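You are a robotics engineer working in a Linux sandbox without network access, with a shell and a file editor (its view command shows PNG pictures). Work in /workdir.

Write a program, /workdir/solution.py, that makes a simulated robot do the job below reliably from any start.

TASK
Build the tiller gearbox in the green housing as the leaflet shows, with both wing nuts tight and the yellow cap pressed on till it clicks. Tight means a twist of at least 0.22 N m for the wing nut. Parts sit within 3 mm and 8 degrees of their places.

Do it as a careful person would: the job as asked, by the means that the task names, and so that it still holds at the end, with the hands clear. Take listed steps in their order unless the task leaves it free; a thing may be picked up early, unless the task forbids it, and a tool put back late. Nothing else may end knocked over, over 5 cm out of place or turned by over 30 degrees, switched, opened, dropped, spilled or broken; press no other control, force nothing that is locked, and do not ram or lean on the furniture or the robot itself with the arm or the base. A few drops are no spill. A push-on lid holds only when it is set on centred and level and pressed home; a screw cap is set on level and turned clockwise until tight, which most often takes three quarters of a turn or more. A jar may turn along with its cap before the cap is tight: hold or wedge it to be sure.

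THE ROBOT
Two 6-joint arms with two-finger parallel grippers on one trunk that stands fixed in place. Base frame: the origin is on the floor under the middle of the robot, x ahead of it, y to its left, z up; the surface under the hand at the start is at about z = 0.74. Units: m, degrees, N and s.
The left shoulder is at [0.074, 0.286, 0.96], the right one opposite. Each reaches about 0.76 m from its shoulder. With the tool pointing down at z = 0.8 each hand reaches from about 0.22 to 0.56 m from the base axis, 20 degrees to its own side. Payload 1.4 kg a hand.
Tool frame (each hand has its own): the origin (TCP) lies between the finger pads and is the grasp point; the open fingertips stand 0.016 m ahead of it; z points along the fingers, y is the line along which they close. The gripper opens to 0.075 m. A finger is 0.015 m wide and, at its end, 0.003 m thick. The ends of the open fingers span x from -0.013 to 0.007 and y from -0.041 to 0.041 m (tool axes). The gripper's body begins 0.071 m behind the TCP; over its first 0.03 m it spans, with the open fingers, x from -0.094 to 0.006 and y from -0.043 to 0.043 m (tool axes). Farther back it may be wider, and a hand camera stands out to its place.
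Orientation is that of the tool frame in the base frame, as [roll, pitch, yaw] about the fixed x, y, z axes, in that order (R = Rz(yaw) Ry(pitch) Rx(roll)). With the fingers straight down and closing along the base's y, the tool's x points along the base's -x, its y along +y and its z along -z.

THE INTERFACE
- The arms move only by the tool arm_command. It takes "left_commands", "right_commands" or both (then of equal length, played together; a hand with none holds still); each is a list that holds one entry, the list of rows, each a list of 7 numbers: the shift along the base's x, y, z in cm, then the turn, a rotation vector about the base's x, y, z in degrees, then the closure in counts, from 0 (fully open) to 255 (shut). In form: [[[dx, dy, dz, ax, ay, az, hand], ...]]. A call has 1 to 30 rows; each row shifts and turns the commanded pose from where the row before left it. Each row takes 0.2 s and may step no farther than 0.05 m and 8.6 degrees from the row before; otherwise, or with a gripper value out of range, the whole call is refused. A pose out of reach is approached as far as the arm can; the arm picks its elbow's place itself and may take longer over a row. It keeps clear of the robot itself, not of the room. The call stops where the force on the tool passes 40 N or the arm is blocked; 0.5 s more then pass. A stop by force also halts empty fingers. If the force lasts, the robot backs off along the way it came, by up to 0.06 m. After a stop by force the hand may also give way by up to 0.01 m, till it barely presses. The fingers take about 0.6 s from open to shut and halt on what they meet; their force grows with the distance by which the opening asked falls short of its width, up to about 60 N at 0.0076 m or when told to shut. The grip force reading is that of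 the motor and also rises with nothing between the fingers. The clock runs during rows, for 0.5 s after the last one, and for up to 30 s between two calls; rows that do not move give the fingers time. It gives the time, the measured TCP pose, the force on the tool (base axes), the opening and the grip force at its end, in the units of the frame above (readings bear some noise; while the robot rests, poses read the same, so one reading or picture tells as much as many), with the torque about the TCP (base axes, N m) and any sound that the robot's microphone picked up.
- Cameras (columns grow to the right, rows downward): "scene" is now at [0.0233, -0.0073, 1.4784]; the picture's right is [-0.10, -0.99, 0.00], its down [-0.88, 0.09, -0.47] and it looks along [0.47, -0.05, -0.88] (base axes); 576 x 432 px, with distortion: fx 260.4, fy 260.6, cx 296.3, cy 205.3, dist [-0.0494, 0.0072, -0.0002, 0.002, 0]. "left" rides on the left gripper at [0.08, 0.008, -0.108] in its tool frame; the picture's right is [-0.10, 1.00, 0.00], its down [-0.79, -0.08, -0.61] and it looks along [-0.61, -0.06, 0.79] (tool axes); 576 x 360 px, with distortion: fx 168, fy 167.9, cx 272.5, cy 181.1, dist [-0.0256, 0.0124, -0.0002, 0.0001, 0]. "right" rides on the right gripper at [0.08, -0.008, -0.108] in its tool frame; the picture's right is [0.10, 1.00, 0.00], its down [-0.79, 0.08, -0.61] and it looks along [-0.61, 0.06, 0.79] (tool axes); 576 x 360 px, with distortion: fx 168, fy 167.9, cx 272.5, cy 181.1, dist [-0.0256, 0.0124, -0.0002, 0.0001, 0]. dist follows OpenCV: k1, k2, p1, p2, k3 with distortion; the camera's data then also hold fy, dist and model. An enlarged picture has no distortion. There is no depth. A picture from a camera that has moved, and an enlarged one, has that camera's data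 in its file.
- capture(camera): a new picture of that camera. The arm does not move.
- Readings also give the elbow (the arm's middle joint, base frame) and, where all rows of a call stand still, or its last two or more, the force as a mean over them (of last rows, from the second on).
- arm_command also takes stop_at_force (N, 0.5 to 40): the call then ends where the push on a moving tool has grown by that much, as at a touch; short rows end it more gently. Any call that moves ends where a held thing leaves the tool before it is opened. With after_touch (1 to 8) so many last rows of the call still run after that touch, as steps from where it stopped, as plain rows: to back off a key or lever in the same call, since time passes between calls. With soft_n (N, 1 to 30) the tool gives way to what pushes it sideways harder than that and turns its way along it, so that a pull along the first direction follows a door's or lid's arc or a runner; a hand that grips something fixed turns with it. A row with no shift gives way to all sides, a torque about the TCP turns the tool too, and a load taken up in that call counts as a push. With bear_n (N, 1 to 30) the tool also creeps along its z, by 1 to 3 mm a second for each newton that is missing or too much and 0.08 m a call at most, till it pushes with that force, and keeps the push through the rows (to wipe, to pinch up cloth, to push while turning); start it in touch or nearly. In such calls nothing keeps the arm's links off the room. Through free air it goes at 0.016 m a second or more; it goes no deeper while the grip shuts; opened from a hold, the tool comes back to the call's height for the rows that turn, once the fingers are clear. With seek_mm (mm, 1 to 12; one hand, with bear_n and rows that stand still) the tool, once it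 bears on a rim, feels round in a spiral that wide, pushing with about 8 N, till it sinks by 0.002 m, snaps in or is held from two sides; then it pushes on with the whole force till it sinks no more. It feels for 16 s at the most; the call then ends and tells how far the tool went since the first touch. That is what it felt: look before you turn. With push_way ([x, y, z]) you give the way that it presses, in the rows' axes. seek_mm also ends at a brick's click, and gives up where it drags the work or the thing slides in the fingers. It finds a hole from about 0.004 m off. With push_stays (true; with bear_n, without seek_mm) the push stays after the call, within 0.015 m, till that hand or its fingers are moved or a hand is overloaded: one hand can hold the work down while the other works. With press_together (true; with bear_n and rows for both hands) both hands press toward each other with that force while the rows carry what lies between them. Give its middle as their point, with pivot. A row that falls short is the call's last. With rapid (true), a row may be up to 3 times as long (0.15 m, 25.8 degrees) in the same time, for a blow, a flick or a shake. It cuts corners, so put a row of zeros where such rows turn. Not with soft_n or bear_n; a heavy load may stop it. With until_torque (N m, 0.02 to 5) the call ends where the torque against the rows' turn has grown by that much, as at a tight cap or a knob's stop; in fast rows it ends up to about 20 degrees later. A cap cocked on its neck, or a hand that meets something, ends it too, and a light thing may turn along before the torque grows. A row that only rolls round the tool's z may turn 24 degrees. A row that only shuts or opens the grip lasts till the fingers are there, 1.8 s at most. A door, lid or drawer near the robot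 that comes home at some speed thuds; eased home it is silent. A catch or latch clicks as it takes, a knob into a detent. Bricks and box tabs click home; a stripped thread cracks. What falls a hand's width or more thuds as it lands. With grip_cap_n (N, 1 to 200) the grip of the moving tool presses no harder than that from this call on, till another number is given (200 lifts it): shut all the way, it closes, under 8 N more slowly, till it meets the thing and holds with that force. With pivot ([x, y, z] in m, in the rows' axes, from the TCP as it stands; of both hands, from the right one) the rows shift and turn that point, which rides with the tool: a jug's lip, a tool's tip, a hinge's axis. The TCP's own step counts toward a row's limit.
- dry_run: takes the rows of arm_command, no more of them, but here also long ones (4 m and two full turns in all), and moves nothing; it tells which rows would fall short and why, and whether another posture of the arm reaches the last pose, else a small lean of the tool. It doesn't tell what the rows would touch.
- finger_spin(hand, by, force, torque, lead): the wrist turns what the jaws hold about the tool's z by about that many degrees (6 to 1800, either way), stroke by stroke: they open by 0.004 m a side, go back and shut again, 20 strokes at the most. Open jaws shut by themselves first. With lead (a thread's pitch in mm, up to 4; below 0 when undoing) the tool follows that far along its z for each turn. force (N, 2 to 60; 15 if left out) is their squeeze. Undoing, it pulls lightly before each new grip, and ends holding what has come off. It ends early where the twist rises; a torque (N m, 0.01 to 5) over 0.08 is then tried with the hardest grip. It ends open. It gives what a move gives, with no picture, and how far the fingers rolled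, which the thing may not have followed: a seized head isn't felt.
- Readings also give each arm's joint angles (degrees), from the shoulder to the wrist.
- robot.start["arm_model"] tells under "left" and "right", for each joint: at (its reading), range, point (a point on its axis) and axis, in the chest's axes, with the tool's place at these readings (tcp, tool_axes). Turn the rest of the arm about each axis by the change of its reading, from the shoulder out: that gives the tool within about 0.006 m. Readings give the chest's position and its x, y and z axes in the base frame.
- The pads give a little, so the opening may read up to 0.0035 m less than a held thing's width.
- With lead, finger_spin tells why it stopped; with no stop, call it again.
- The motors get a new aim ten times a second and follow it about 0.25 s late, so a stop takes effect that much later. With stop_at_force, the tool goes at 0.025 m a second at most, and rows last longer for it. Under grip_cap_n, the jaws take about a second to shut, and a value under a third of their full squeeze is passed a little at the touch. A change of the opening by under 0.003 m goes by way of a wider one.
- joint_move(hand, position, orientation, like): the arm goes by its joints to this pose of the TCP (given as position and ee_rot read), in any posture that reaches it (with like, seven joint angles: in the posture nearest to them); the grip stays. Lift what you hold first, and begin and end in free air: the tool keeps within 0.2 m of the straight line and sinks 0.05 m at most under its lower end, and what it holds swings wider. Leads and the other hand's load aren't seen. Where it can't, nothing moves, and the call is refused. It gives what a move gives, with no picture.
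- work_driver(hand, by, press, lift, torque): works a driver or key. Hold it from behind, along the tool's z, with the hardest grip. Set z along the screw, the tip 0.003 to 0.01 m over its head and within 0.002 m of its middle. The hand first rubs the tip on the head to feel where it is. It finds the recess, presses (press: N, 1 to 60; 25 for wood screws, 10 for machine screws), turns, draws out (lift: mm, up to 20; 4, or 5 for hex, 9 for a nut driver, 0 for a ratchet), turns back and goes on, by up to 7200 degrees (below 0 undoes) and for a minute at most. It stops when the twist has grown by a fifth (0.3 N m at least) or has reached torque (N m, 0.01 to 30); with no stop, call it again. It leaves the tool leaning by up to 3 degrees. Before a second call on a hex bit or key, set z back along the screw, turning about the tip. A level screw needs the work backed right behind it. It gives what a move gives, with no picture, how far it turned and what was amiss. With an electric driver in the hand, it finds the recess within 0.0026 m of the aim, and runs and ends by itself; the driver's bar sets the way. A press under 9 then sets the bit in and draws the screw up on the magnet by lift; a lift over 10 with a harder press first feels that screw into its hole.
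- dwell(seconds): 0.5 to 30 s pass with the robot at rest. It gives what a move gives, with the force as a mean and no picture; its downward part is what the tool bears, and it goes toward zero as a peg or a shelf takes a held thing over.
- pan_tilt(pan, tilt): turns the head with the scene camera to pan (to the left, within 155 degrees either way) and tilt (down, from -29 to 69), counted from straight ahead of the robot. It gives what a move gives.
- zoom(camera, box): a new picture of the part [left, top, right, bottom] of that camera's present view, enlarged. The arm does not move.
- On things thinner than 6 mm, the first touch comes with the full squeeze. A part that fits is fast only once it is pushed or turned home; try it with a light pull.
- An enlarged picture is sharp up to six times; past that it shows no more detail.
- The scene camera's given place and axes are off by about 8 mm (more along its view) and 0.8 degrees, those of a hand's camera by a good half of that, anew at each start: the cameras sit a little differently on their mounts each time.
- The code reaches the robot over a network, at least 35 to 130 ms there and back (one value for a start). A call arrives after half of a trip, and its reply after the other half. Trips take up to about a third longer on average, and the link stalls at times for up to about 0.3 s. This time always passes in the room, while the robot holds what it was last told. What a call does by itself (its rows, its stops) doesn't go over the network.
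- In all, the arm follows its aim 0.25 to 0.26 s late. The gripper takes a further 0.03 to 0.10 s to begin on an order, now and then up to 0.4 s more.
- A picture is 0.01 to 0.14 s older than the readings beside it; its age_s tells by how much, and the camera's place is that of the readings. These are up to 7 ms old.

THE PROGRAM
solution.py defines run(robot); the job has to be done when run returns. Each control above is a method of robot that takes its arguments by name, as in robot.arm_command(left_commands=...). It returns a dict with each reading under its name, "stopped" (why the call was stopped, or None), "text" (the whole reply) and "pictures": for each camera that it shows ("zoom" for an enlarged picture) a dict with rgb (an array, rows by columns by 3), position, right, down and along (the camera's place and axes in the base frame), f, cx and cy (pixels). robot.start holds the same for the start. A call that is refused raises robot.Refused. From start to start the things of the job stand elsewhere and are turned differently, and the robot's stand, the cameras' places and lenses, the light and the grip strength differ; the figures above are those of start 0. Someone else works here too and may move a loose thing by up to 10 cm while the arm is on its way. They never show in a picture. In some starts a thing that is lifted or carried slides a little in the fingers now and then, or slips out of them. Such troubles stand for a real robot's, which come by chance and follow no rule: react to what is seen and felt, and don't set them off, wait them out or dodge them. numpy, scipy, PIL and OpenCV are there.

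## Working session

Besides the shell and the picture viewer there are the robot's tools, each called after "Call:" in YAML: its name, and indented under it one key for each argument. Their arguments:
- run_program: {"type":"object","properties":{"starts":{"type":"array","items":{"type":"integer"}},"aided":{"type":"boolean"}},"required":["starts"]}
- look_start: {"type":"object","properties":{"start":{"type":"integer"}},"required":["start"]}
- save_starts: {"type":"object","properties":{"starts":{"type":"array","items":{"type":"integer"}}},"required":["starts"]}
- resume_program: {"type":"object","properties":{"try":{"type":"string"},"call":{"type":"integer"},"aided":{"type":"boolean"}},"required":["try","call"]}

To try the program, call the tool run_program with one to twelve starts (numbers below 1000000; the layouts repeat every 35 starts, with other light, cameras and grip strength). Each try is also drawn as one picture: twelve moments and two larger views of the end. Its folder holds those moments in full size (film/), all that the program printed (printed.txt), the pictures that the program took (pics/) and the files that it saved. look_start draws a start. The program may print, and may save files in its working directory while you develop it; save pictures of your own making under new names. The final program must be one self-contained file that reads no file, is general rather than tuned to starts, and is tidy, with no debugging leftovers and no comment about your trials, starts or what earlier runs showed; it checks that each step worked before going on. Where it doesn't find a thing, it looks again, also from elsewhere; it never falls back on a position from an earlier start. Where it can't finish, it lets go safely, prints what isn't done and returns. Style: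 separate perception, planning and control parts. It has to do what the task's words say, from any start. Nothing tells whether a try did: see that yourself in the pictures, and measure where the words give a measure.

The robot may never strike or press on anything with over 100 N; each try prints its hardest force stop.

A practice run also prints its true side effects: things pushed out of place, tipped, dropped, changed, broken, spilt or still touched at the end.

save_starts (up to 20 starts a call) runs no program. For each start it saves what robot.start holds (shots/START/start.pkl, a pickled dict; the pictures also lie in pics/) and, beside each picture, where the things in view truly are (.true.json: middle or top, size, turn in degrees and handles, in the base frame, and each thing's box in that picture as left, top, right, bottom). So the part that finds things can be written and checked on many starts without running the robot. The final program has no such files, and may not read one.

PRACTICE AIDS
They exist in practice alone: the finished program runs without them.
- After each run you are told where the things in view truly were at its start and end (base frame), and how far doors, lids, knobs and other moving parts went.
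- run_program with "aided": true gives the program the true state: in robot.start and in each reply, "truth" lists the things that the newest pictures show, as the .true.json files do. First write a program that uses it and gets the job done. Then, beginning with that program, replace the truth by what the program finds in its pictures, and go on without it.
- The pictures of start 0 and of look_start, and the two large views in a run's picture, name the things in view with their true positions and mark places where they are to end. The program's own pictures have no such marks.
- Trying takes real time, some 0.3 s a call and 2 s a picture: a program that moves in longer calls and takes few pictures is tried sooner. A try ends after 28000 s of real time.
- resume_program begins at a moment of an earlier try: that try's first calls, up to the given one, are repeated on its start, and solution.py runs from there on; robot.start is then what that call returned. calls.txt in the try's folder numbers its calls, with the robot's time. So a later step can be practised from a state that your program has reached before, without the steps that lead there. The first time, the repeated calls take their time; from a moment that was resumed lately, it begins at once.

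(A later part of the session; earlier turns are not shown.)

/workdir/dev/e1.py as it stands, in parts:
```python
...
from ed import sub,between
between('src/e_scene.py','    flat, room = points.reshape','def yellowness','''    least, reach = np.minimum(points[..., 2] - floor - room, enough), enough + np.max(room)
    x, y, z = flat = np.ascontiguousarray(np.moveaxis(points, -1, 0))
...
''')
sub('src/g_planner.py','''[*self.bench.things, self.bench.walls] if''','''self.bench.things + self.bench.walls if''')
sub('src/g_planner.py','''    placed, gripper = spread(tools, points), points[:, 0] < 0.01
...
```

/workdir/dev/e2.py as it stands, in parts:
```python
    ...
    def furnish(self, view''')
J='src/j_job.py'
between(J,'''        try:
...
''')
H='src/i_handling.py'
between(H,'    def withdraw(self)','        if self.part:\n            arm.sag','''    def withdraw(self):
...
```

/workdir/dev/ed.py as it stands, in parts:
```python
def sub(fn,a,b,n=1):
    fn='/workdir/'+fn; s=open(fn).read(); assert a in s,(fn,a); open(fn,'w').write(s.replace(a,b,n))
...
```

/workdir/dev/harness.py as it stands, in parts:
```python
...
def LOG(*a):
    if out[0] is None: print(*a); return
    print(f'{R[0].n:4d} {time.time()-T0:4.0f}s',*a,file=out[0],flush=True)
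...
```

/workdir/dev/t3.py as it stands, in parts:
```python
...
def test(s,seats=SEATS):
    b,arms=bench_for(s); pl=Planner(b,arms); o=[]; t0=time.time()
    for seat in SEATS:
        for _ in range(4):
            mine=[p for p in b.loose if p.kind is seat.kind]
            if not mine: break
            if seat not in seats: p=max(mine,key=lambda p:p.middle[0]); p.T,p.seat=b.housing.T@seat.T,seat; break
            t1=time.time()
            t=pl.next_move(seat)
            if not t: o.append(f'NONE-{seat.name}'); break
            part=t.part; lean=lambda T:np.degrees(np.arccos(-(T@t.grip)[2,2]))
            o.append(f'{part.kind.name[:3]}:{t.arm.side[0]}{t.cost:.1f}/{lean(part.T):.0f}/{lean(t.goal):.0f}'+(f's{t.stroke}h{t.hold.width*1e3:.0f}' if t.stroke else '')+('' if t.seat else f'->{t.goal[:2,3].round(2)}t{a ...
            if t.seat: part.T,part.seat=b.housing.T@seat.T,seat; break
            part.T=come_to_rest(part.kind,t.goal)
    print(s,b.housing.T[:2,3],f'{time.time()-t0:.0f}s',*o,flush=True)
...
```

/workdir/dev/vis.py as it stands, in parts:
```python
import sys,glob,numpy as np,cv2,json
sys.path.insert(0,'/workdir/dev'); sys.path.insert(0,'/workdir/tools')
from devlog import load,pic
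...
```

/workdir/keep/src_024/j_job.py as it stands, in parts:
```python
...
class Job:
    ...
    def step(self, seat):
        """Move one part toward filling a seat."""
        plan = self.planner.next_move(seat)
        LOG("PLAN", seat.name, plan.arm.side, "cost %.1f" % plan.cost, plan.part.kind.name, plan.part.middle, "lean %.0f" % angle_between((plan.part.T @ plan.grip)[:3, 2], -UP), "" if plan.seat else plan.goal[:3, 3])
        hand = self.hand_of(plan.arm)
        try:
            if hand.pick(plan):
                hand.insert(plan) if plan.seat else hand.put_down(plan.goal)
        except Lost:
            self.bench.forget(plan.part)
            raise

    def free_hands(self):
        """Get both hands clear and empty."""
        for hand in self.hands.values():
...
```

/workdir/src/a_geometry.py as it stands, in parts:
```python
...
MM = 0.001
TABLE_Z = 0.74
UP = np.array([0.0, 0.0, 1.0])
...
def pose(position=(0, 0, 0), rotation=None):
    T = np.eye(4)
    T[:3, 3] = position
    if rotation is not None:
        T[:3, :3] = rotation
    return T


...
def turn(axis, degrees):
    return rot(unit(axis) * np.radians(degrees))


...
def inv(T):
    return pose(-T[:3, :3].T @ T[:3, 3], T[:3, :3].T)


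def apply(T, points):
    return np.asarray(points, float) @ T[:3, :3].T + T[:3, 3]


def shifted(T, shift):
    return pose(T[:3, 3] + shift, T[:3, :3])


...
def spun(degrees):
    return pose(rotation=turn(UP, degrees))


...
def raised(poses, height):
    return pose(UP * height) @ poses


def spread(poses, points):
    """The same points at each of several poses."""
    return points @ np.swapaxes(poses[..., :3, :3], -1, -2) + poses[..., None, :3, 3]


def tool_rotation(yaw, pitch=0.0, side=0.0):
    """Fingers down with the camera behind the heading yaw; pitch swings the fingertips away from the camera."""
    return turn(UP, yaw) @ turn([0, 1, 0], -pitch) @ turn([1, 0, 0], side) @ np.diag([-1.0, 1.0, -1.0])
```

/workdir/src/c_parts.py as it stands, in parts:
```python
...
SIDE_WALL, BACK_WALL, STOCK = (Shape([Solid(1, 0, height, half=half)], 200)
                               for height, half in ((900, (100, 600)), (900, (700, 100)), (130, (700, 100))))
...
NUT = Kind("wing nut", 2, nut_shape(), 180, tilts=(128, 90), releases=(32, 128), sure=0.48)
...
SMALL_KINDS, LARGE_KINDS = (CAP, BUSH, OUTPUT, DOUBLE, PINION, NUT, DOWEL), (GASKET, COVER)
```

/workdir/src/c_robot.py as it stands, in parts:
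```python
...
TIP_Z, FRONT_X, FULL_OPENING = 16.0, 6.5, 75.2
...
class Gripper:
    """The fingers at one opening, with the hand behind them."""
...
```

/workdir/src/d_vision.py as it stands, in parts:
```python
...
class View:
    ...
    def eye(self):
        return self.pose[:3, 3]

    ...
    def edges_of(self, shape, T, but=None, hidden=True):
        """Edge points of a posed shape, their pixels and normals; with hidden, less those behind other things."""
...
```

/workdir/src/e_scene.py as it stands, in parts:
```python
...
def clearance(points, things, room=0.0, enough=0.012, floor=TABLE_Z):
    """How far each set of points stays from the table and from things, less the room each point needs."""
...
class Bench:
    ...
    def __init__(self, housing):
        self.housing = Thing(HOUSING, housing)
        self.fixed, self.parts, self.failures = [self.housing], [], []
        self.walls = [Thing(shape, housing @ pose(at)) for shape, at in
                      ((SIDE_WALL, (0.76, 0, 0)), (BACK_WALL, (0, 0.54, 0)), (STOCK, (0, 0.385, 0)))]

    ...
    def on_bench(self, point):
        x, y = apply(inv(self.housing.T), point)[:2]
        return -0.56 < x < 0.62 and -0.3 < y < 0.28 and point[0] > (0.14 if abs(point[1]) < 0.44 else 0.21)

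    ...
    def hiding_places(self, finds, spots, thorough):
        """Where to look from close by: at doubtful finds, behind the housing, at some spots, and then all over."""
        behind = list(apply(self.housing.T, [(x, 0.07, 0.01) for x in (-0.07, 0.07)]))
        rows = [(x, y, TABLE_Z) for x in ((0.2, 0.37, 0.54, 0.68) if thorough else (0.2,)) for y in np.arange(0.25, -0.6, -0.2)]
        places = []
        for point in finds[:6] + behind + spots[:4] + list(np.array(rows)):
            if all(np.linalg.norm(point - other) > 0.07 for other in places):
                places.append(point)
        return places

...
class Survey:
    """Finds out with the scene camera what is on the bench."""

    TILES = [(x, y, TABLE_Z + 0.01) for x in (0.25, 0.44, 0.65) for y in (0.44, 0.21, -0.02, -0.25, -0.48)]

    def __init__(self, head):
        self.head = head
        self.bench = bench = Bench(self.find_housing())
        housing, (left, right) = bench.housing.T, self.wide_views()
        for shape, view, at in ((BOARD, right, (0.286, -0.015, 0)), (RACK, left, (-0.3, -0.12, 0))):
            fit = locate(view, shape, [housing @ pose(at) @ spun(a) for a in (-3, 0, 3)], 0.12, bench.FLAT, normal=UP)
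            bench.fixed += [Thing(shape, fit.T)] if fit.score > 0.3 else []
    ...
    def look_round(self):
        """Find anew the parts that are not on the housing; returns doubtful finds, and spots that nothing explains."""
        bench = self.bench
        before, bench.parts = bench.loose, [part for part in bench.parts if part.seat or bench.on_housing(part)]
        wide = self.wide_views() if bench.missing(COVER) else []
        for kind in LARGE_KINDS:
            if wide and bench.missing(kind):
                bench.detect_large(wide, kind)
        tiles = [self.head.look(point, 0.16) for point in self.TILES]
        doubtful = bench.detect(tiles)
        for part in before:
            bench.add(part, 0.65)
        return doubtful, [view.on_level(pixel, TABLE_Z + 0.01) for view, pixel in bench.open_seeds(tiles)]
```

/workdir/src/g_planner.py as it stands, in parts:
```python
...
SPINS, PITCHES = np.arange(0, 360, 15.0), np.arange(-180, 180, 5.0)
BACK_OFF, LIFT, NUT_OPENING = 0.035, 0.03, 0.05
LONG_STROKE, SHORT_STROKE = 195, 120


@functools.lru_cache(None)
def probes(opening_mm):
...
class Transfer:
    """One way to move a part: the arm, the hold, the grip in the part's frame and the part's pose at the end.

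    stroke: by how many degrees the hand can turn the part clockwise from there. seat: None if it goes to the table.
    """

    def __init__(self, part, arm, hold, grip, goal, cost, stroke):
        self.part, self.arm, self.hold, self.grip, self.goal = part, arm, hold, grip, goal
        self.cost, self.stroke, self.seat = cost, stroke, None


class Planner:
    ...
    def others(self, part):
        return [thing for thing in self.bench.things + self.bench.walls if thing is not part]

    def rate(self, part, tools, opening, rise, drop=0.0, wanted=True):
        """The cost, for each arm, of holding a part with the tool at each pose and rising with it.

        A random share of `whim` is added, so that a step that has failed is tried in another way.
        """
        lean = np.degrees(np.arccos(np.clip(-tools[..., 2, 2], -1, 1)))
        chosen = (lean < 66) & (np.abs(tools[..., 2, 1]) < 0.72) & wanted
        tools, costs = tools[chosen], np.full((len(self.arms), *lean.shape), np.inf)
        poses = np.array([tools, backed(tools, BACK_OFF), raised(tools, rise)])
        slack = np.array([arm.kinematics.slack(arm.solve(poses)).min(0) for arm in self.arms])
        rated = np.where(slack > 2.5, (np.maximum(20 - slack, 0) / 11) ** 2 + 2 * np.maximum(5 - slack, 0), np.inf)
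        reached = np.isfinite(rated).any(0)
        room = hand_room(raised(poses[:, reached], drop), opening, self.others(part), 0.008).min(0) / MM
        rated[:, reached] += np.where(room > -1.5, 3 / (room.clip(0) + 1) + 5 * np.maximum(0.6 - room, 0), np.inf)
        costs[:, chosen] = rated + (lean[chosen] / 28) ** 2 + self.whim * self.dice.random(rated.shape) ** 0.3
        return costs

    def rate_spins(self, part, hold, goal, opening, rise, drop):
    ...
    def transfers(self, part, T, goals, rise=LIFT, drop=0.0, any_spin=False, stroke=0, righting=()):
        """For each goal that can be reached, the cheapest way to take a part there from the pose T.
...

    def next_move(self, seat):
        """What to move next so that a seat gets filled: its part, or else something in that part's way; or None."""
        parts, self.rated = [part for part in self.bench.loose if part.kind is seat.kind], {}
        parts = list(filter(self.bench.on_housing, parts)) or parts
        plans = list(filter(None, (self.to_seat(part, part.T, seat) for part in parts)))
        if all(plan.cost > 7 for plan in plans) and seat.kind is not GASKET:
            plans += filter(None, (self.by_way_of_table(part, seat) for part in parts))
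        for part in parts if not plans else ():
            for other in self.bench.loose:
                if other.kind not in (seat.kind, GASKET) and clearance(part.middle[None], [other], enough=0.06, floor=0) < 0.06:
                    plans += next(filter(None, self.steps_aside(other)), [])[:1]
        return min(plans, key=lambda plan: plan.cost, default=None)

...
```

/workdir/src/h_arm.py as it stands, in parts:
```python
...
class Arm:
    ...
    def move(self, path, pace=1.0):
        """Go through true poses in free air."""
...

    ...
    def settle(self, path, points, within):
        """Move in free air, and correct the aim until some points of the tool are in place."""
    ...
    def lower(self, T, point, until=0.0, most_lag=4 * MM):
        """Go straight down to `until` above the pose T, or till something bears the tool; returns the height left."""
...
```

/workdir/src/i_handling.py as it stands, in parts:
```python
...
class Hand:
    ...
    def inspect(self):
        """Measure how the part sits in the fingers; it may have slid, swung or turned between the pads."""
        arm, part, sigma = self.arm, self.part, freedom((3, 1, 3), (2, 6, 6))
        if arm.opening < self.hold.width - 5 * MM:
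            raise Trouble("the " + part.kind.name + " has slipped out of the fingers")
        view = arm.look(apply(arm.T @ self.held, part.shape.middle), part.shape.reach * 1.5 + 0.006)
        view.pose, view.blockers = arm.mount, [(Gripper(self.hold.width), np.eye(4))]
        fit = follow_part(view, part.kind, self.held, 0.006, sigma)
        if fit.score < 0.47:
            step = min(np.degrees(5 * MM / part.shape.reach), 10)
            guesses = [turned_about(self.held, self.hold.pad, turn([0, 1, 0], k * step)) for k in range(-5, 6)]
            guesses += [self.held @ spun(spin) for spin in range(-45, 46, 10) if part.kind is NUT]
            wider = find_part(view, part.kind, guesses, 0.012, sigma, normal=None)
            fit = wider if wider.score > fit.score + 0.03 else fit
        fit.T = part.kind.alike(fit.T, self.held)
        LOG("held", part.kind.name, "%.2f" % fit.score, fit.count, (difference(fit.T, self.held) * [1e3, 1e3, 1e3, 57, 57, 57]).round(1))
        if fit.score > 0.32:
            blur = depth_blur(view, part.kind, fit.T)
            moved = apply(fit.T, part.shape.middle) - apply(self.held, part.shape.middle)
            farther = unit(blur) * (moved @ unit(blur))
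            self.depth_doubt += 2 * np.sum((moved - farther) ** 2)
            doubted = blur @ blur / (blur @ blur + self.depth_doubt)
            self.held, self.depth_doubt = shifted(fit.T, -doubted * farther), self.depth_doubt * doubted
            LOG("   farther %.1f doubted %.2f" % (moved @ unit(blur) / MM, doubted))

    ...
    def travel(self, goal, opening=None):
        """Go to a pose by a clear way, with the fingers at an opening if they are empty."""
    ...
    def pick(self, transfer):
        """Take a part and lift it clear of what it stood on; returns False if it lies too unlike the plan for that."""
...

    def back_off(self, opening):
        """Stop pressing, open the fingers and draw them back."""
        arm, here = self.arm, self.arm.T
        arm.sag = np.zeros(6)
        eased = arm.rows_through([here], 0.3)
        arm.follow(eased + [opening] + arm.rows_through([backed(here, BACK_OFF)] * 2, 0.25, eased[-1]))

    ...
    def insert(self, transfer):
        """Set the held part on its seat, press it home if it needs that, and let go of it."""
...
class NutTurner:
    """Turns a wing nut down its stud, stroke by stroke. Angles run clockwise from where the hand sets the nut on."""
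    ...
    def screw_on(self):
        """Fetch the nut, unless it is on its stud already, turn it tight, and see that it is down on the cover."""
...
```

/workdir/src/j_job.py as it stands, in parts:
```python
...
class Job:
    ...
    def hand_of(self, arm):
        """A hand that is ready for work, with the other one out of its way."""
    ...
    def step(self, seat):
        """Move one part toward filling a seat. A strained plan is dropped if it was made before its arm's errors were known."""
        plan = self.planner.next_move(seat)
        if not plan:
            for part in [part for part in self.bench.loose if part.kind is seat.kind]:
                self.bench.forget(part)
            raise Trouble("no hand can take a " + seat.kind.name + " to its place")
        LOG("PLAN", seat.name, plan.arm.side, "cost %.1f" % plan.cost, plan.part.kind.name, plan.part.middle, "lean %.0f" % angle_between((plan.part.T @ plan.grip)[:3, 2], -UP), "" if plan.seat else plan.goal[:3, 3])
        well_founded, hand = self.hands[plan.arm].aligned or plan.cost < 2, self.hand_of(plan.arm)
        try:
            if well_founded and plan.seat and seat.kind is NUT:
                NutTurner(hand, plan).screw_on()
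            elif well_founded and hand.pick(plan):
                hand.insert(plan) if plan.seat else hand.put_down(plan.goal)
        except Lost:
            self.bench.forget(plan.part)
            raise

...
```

View /workdir/view/a.png

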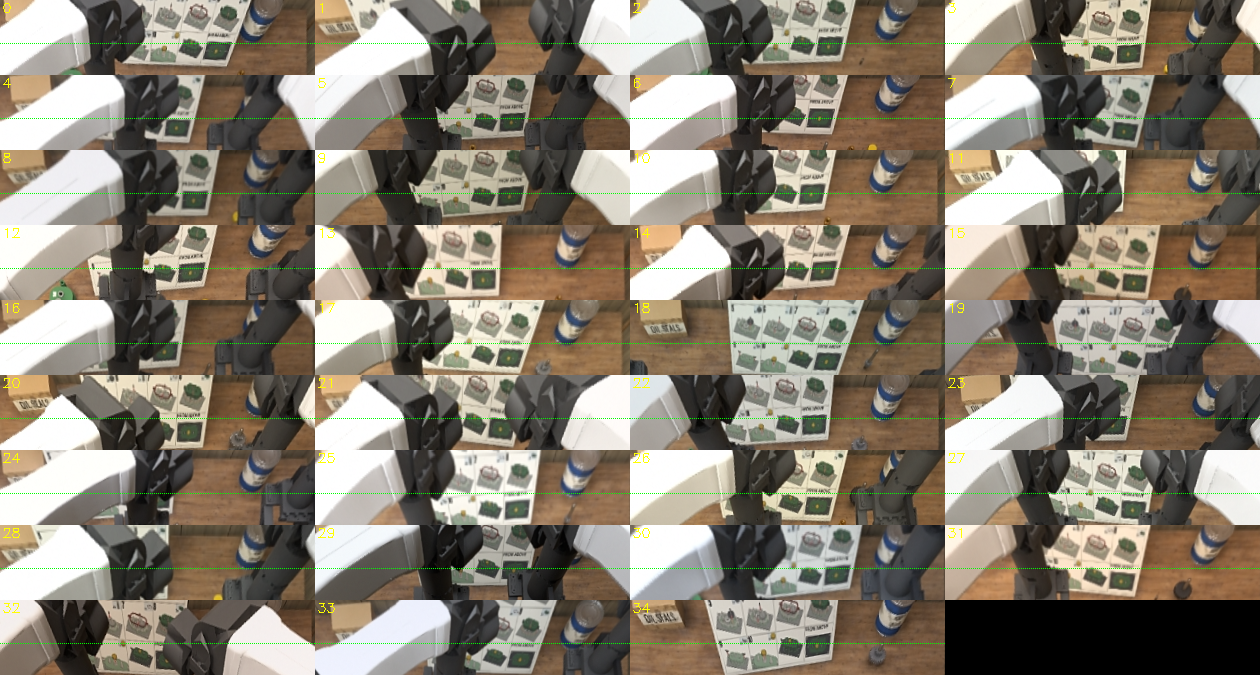

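```bash
cd /workdir
cat > /tmp/e.py <<'E'
import sys; sys.path.insert(0,'/workdir/dev')
from ed import *
f='src/e_scene.py'
sub(f,'(STOCK, (0, 0.385, 0))','(STOCK, (0, 0.415, 0))')
sub(f,'-0.3 < y < 0.28 and','-0.3 < y < 0.325 and')
sub(f,'''        rows = [(x, y, TABLE_Z) for x in ((0.2, 0.37, 0.54, 0.68) if thorough else (0.2,)) for y in np.arange(0.25, -0.6, -0.2)]
        places = []
        for point in finds[:6] + behind + spots[:4] + list(np.array(rows)):
''','''        rows = [(x, y, 0) for y in ((-0.18, 0, 0.2) if thorough else (-0.18,)) for x in np.arange(-0.28, 0.6, 0.2)]
        places = []
        for point in finds[:6] + behind + spots[:4] + list(apply(self.housing.T, rows)):
''')
sub(f,'TILES = [(x, y, TABLE_Z + 0.01) for x in (0.25, 0.44, 0.65) for y in (0.44, 0.21, -0.02, -0.25, -0.48)]',
      'TILES = [(x, y, 0.01) for y in (-0.16, 0.02, 0.22) for x in (-0.44, -0.22, 0, 0.22, 0.44)]')
sub(f,'for point in self.TILES]','for point in apply(bench.housing.T, self.TILES)]')

f='src/g_planner.py'
sub(f,'''LONG_STROKE, SHORT_STROKE = 195, 120
''','''LONG_STROKE, SHORT_STROKE = 195, 120
# Points between a hand's camera and what its fingers hold.
SIGHT_LINE = np.linspace((0.07, 0, -0.092), (0.018, 0, -0.005), 12)
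''')
sub(f,'''    stroke: by how many degrees the hand can turn the part clockwise from there. seat: None if it goes to the table.
''','''    stroke: by how many degrees the hand can turn the part clockwise from there. seat: None if it goes to the table.
    Without a hold, the part is dragged under the shut fingertips.
''')
sub(f,'''        A random share of `whim` is added, so''','''        It is high where the hand's camera would not see the part. A random share of `whim` is added, so''')
sub(f,''' A random share of `whim` is added, so that a step that has failed is tried in another way.''','''
        A random share of `whim` is added, so that a step that has failed is tried in another way.''')
sub(f,'(np.abs(tools[..., 2, 1]) < 0.72) & wanted','(np.abs(tools[..., 2, 1]) < (0.72 if opening else 1)) & wanted')
sub(f,'''        rated[:, reached] += np.where(room > -1.5, 3 / (room.clip(0) + 1) + 5 * np.maximum(0.6 - room, 0), np.inf)
''','''        rated[:, reached] += np.where(room > -1.5, 3 / (room.clip(0) + 1) + 5 * np.maximum(0.6 - room, 0), np.inf)
        sight = clearance(spread(raised(tools[reached], rise - 6 * MM), SIGHT_LINE), self.others(part), floor=0) / MM
        rated[:, reached] += np.clip(8 - sight, 0, 8) / 2
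''')
sub(f,'''    def next_move(self, seat):
''','''    def by_dragging(self, part):
        """The best way to draw a part that no hand can take over the table to where one can, or None."""
        line = part.middle + np.outer(np.arange(0, 0.06, MM), UP)
        top = line[clearance(line[:, None], [part], floor=0) < 6.5 * MM][-1] - 2 * MM * UP
        leaning = np.array([pose(top, tool_rotation(yaw, lean)) for yaw in range(0, 360, 6) for lean in range(0, 66, 4)])
        tools = (leaning[:, None] @ np.array([spun(spin) for spin in SPINS]) @ pose(-TIP_Z * MM * UP)).reshape(-1, 4, 4)
        costs, plans = self.rate(None, tools, 0, 0.02), []
        best = np.argsort(costs.min(0))[:200]
        for way, length in itertools.product(range(0, 360, 30), (0.05, 0.08, 0.12)):
            steps = np.linspace(0, turn(UP, way)[0] * length, 9)
            goal, swept = shifted(part.T, steps[-1]), apply(part.T, part.kind.skin) + steps[:, None]
            if clearance(swept + 4 * MM * UP, self.others(part)).min() > 3 * MM:
                totals = costs[:, best] + np.max([self.rate(part, pose(step) @ tools[best], 0, 0.02) for step in steps[2::2]], axis=0)
                arm, k = np.unravel_index(totals.argmin(), totals.shape)
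                for then in self.transfers(part, goal, [goal]) if np.isfinite(totals.min()) else ():
                    cost = totals.min() + then.cost / 2 + 30 * length
                    plans.append(Transfer(part, self.arms[arm], None, inv(part.T) @ tools[best[k]], goal, cost, 0))
        return min(plans, key=lambda plan: plan.cost, default=None)

    def next_move(self, seat):
''')
sub(f,'''        for part in parts if not plans else ():
''','''        for part in parts if not plans else ():
            plans += filter(None, [part.kind in SMALL_KINDS and self.by_dragging(part)])
''')

f='src/i_handling.py'
sub(f,'''        view.pose, view.blockers = arm.mount, [(Gripper(self.hold.width), np.eye(4))]
''','''        view.pose, view.blockers = arm.mount, [(Gripper(self.hold.width), np.eye(4))]
        whole = len(view.edges_of(part.shape, self.held)[0])
        view.blockers += [(thing.shape, inv(arm.T) @ thing.T) for thing in self.bench.things if thing is not part]
        if len(view.edges_of(part.shape, self.held)[0]) < 0.6 * whole:
            LOG("held part hidden", whole, len(view.edges_of(part.shape, self.held)[0]))
            return
''')
sub(f,'"""Measure how the part sits in the fingers; it may have slid, swung or turned between the pads."""',
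      '"""Measure how the part sits in the fingers, unless it is hidden; it may have slid, swung or turned between the pads."""')
sub(f,'''    def back_off(self, opening):
''','''    def drag(self, transfer):
        """Draw a part over the table under the shut fingertips. It may turn on the way, so it is to be found anew."""
        arm, part, grip, tip = self.arm, transfer.part, transfer.grip, TIP_Z * MM * UP
        self.travel(raised(part.T @ grip, 0.02), 0)
        self.sight(part, 0.02)
        arm.settle([raised(part.T @ grip, 6 * MM)], tip, 1.5 * MM)
        left = arm.lower(part.T @ grip, tip, -9 * MM)
        arm.move([raised(T @ grip, left - 6 * MM) for T in (part.T, transfer.goal)], 0.1)
        arm.move([raised(transfer.goal @ grip, 0.025)], 0.25)
        part.T = transfer.goal
        self.sight(part, 0.02)
        self.bench.parts.remove(part)

    def back_off(self, opening):
''')
f='src/j_job.py'
sub(f,'''        if not plan:
            for part''','''        unaligned = [hand.arm for hand in self.hands.values() if not hand.aligned]
        if not plan and unaligned:
            self.hand_of(unaligned[0])
            return
        if not plan:
            for part''')
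sub(f,'''        well_founded, hand = self.hands[plan.arm].aligned or plan.cost < 2, self.hand_of(plan.arm)
        try:
            if well_founded and plan.seat and seat.kind is NUT:
                NutTurner(hand, plan).screw_on()
            elif well_founded and hand.pick(plan):
''','''        hand = self.hand_of(plan.arm)
        if plan.arm in unaligned and plan.cost > 2:
            return
        try:
            if not plan.hold:
                hand.drag(plan)
            elif plan.seat and seat.kind is NUT:
                NutTurner(hand, plan).screw_on()
            elif hand.pick(plan):
''')
sub('dev/t3.py',"+('' if t.seat else","+('' if t.hold else 'DRAG')+('' if t.seat else")
E
python3 /tmp/e.py; python3 dev/t3.py 20 26 > /tmp/a.txt 2>&1 & python3 dev/t3.py 21 32; wait; cat /tmp/a.txt
```

```text
21 [ 0.52 -0.02] 35s bus:l1.9/20/20 bus:r2.0/20/20 bus:r1.3/10/10 inp:l2.0/20/20 dou:r2.3/25/25 out:r3.4/30/30 dow:r3.5/30/30 dow:r0.7/0/0 gas:l2.3/15/15 cov:l3.7/30/30 win:l9.0/20/20s120h16 win:r3.4/10/10s195h16 cap:r17.9/52/52DRAG->[ 0.67 -0.48]t0(4s) cap:r6.7/40/40
32 [0.47 0.08] 15s bus:l3.4/30/30 bus:r2.6/25/25 inp:l19.2/31/31->[0.31 0.5 ]t99(4s) inp:l9.5/34/65 dou:r2.9/25/25 out:r2.1/15/15 dow:r4.2/35/35 dow:r1.7/15/15 gas:l1.0/0/0 cov:l0.9/5/5 win:l2.4/5/5s195h16 win:l8.6/5/5->[0.29 0.05]t0(1s) win:r3.7/10/10s195h16 cap:l1.3/0/0
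20 [0.52 0.03] 30s bus:l1.0/5/5 bus:r2.9/25/25 bus:r8.1/45/45 inp:l1.1/10/10 dou:r8.6/50/50 out:r2.3/25/25 dow:l3.2/30/30 dow:r1.3/10/10 gas:l1.4/10/10 cov:l3.0/30/30 win:l11.9/40/40->[ 0.34 -0.  ]t0(2s) win:l2.9/10/10s195h16 win:r14.0/28/28DRAG->[ 0.65 -0.08]t0(7s) win:r12.2/40/40s120h37 cap:r4.6/30/30
26 [ 0.37 -0.02] 32s bus:r0.7/0/0 bus:r0.7/0/0 bus:r0.8/0/0 inp:r0.7/0/0 dou:r1.5/16/20 out:r3.4/30/30 dow:l0.7/0/0 dow:r0.7/0/0 gas:l1.0/0/0 cov:l0.7/5/5 win:r3.9/10/10s195h37 win:r14.5/20/20->[0.21 0.01]t0(13s) win:r9.2/15/15s120h16 cap:r1.3/0/0
```

```bash
cd /workdir && ls src dev keep && wc -l src/* && cat dev/opt.json && cat dev/stub_dev.py
```

```text
dev:
__pycache__
b.sh
backlash.py
brief.py
build.py
devlog.py
drop.py
e1.py
e2.py
ed.py
fit_housing.py
fit_parts.py
fit_parts2.py
harness.py
lint.py
modelfit.py
old_b_solids.py
opt.json
pl.py
probe.py
r1.py
r2.py
r3.py
r4.py
r5.py
r6.py
raw.py
replay.py
rimfit.py
simple.py
stiff.py
stub_dev.py
stub_full.py
stub_main.py
stub_multi.py
stub_survey.py
survey_data.py
t1.py
t10.py
t11.py
t12.py
t13.py
t13b.py
t14.py
t15.py
t16.py
t17.py
t18.py
t19.py
t2.py
t3.py
t4.py
t5.py
t6.py
t7.py
t8.py
times.py
truthbench.py
vis.py

keep:
cand_007_start0.pkl
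cand_007_start1.pkl
cand_007_start10.pkl
cand_007_start11.pkl
cand_007_start2.pkl
cand_007_start3.pkl
cand_007_start4.pkl
cand_007_start5.pkl
cand_007_start6.pkl
cand_007_start7.pkl
cand_007_start8.pkl
cand_007_start9.pkl
cand_026_start12.pkl
cand_026_start13.pkl
cand_026_start14.pkl
cand_026_start15.pkl
cand_026_start16.pkl
cand_026_start17.pkl
cand_026_start18.pkl
cand_026_start19.pkl
fits_029.pkl
fits_030_start18.pkl
fits_030_start4.pkl
nutviews.pkl
solution_044.py
src_024
src_025
src_041
src_043

src:
a_geometry.py
b_solids.py
c_parts.py
c_robot.py
c_seats.py
d_vision.py
e_scene.py
f_kinematics.py
g_planner.py
h_arm.py
i_handling.py
j_job.py
   146 src/a_geometry.py
   211 src/b_solids.py
   147 src/c_parts.py
    61 src/c_robot.py
    75 src/c_seats.py
   307 src/d_vision.py
   361 src/e_scene.py
    91 src/f_kinematics.py
   289 src/g_planner.py
   243 src/h_arm.py
   486 src/i_handling.py
   119 src/j_job.py
  2536 total
{"troubles": 6, "minutes": 40}
import sys,time,json
sys.path.insert(0,'/workdir/dev')
import harness as h
g=h.g
OPT=json.load(open('/workdir/dev/opt.json'))
class Abort(Exception): pass
def run(robot):
    robot=h.begin(robot); t0=time.time(); n=[0]
    g['SEATS'][:]=[s for k,s in enumerate(g['SEATS']) if k not in OPT.get('skip',[])]
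    def LOG(*a):
        h.LOG(*a)
        if a and a[0]=='TROUBLE':
            n[0]+=1
            if n[0]>=OPT.get('troubles',3): raise Abort('too many troubles')
        if time.time()-t0>OPT.get('minutes',35)*60: raise Abort('too long')
    g['LOG']=LOG
    exec(OPT.get('code',''),g)
    h.guarded(lambda: g['run'](robot))
```

```bash
cd /workdir && cat src/j_job.py
```

```text
# ======================================================================================
# The job
# ======================================================================================

# A fit that breaks down on an odd picture is met like any other step that goes wrong.
SETBACKS = (Trouble, ValueError, IndexError, cv2.error)


class Job:
    """Fills the seats in the leaflet's order, and starts afresh from a look round when a step goes wrong."""

    def __init__(self, robot):
        arms = [Arm(robot, side) for side in ("left", "right")]
        for arm in arms:
            arm.swing_home()
            arm.calibrate()
        head = Head(robot)
        self.survey = Survey(head)
        self.bench = self.survey.bench
        self.planner = Planner(self.bench, arms)
        self.hands = {arm: Hand(arm, head, self.bench, self.planner) for arm in arms}

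    def hand_of(self, arm):
        """A hand that is ready for work, with the other one out of its way."""
        for other in self.hands.values():
            if other.arm is not arm:
                other.park()
        if not self.hands[arm].aligned:
            self.hands[arm].align()
        return self.hands[arm]

    def take_stock(self, thorough):
        """Find all loose parts, from close by where the scene camera does not show them."""
        bench = self.bench
        for hand in self.hands.values():
            hand.park()
        doubtful, spots = self.survey.look_round()
        LOG("stock", *["%s %.2f %s t%.0f;" % (p.kind.name, p.score, p.middle, p.tilt) for p in bench.loose])
        for point in bench.hiding_places([part.middle for part in doubtful if bench.missing(part.kind)], spots, thorough):
            if not any(bench.missing(kind) for kind in SMALL_KINDS):
                break
            lookout = self.planner.lookout(point)
            if lookout:
                doubtful = self.hand_of(lookout[0]).scan(lookout[1], point, doubtful)
                LOG("scanned", point, [kind.name for kind in SMALL_KINDS if bench.missing(kind)])
        for part in sorted(doubtful, key=lambda part: -part.weight):
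            bench.add(part, 0.65)

    def step(self, seat):
        """Move one part toward filling a seat. A strained plan is dropped if it was made before its arm's errors were known."""
        plan = self.planner.next_move(seat)
        unaligned = [hand.arm for hand in self.hands.values() if not hand.aligned]
        if not plan and unaligned:
            self.hand_of(unaligned[0])
            return
        if not plan:
            for part in [part for part in self.bench.loose if part.kind is seat.kind]:
                self.bench.forget(part)
            raise Trouble("no hand can take a " + seat.kind.name + " to its place")
        LOG("PLAN", seat.name, plan.arm.side, "cost %.1f" % plan.cost, plan.part.kind.name, plan.part.middle, "lean %.0f" % angle_between((plan.part.T @ plan.grip)[:3, 2], -UP), "" if plan.seat else plan.goal[:3, 3])
        hand = self.hand_of(plan.arm)
        if plan.arm in unaligned and plan.cost > 2:
            return
        try:
            if not plan.hold:
                hand.drag(plan)
            elif plan.seat and seat.kind is NUT:
                NutTurner(hand, plan).screw_on()
            elif hand.pick(plan):
                hand.insert(plan) if plan.seat else hand.put_down(plan.goal)
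        except Lost:
            self.bench.forget(plan.part)
            raise

    def free_hands(self):
        """Get both hands clear and empty."""
        for hand in self.hands.values():
            for attempt in range(4):
                try:
                    hand.withdraw(as_it_came=attempt % 2)
                    if hand.part:
                        hand.put_down(self.planner.resting_place(hand.arm, hand.part, hand.held, hand.source))
                    hand.park()
                    break
                except SETBACKS as trouble:
                    print(f"While getting clear: {trouble}.")

    def fill(self, seat):
        """Work at a seat till its part is in place, or till too much has gone wrong; tells whether it is filled."""
        troubles, stale = 0, False
        for _ in range(20):
            self.planner.whim = 2.0 * min(troubles, 3)
            try:
                if stale or not any(part.kind is seat.kind for part in self.bench.loose):
                    self.take_stock(thorough=troubles > 1)
                stale = False
                self.step(seat)
            except SETBACKS as trouble:
                print(f"At the {seat.name}: {trouble}.")
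                LOG("TROUBLE", seat.name, trouble)
                troubles, stale = troubles + 1, True
                self.free_hands()
            if self.bench.filled(seat) or troubles > 7:
                break
        return self.bench.filled(seat)


def run(robot):
    left = list(SEATS)
    try:
        job = Job(robot)
        while left and job.fill(left[0]):
            left.pop(0)
        job.free_hands()
    except SETBACKS as trouble:
        print("Giving up:", trouble)
    print("Not done: " + ", ".join(seat.name for seat in left) if left else "The gearbox is built.")
```

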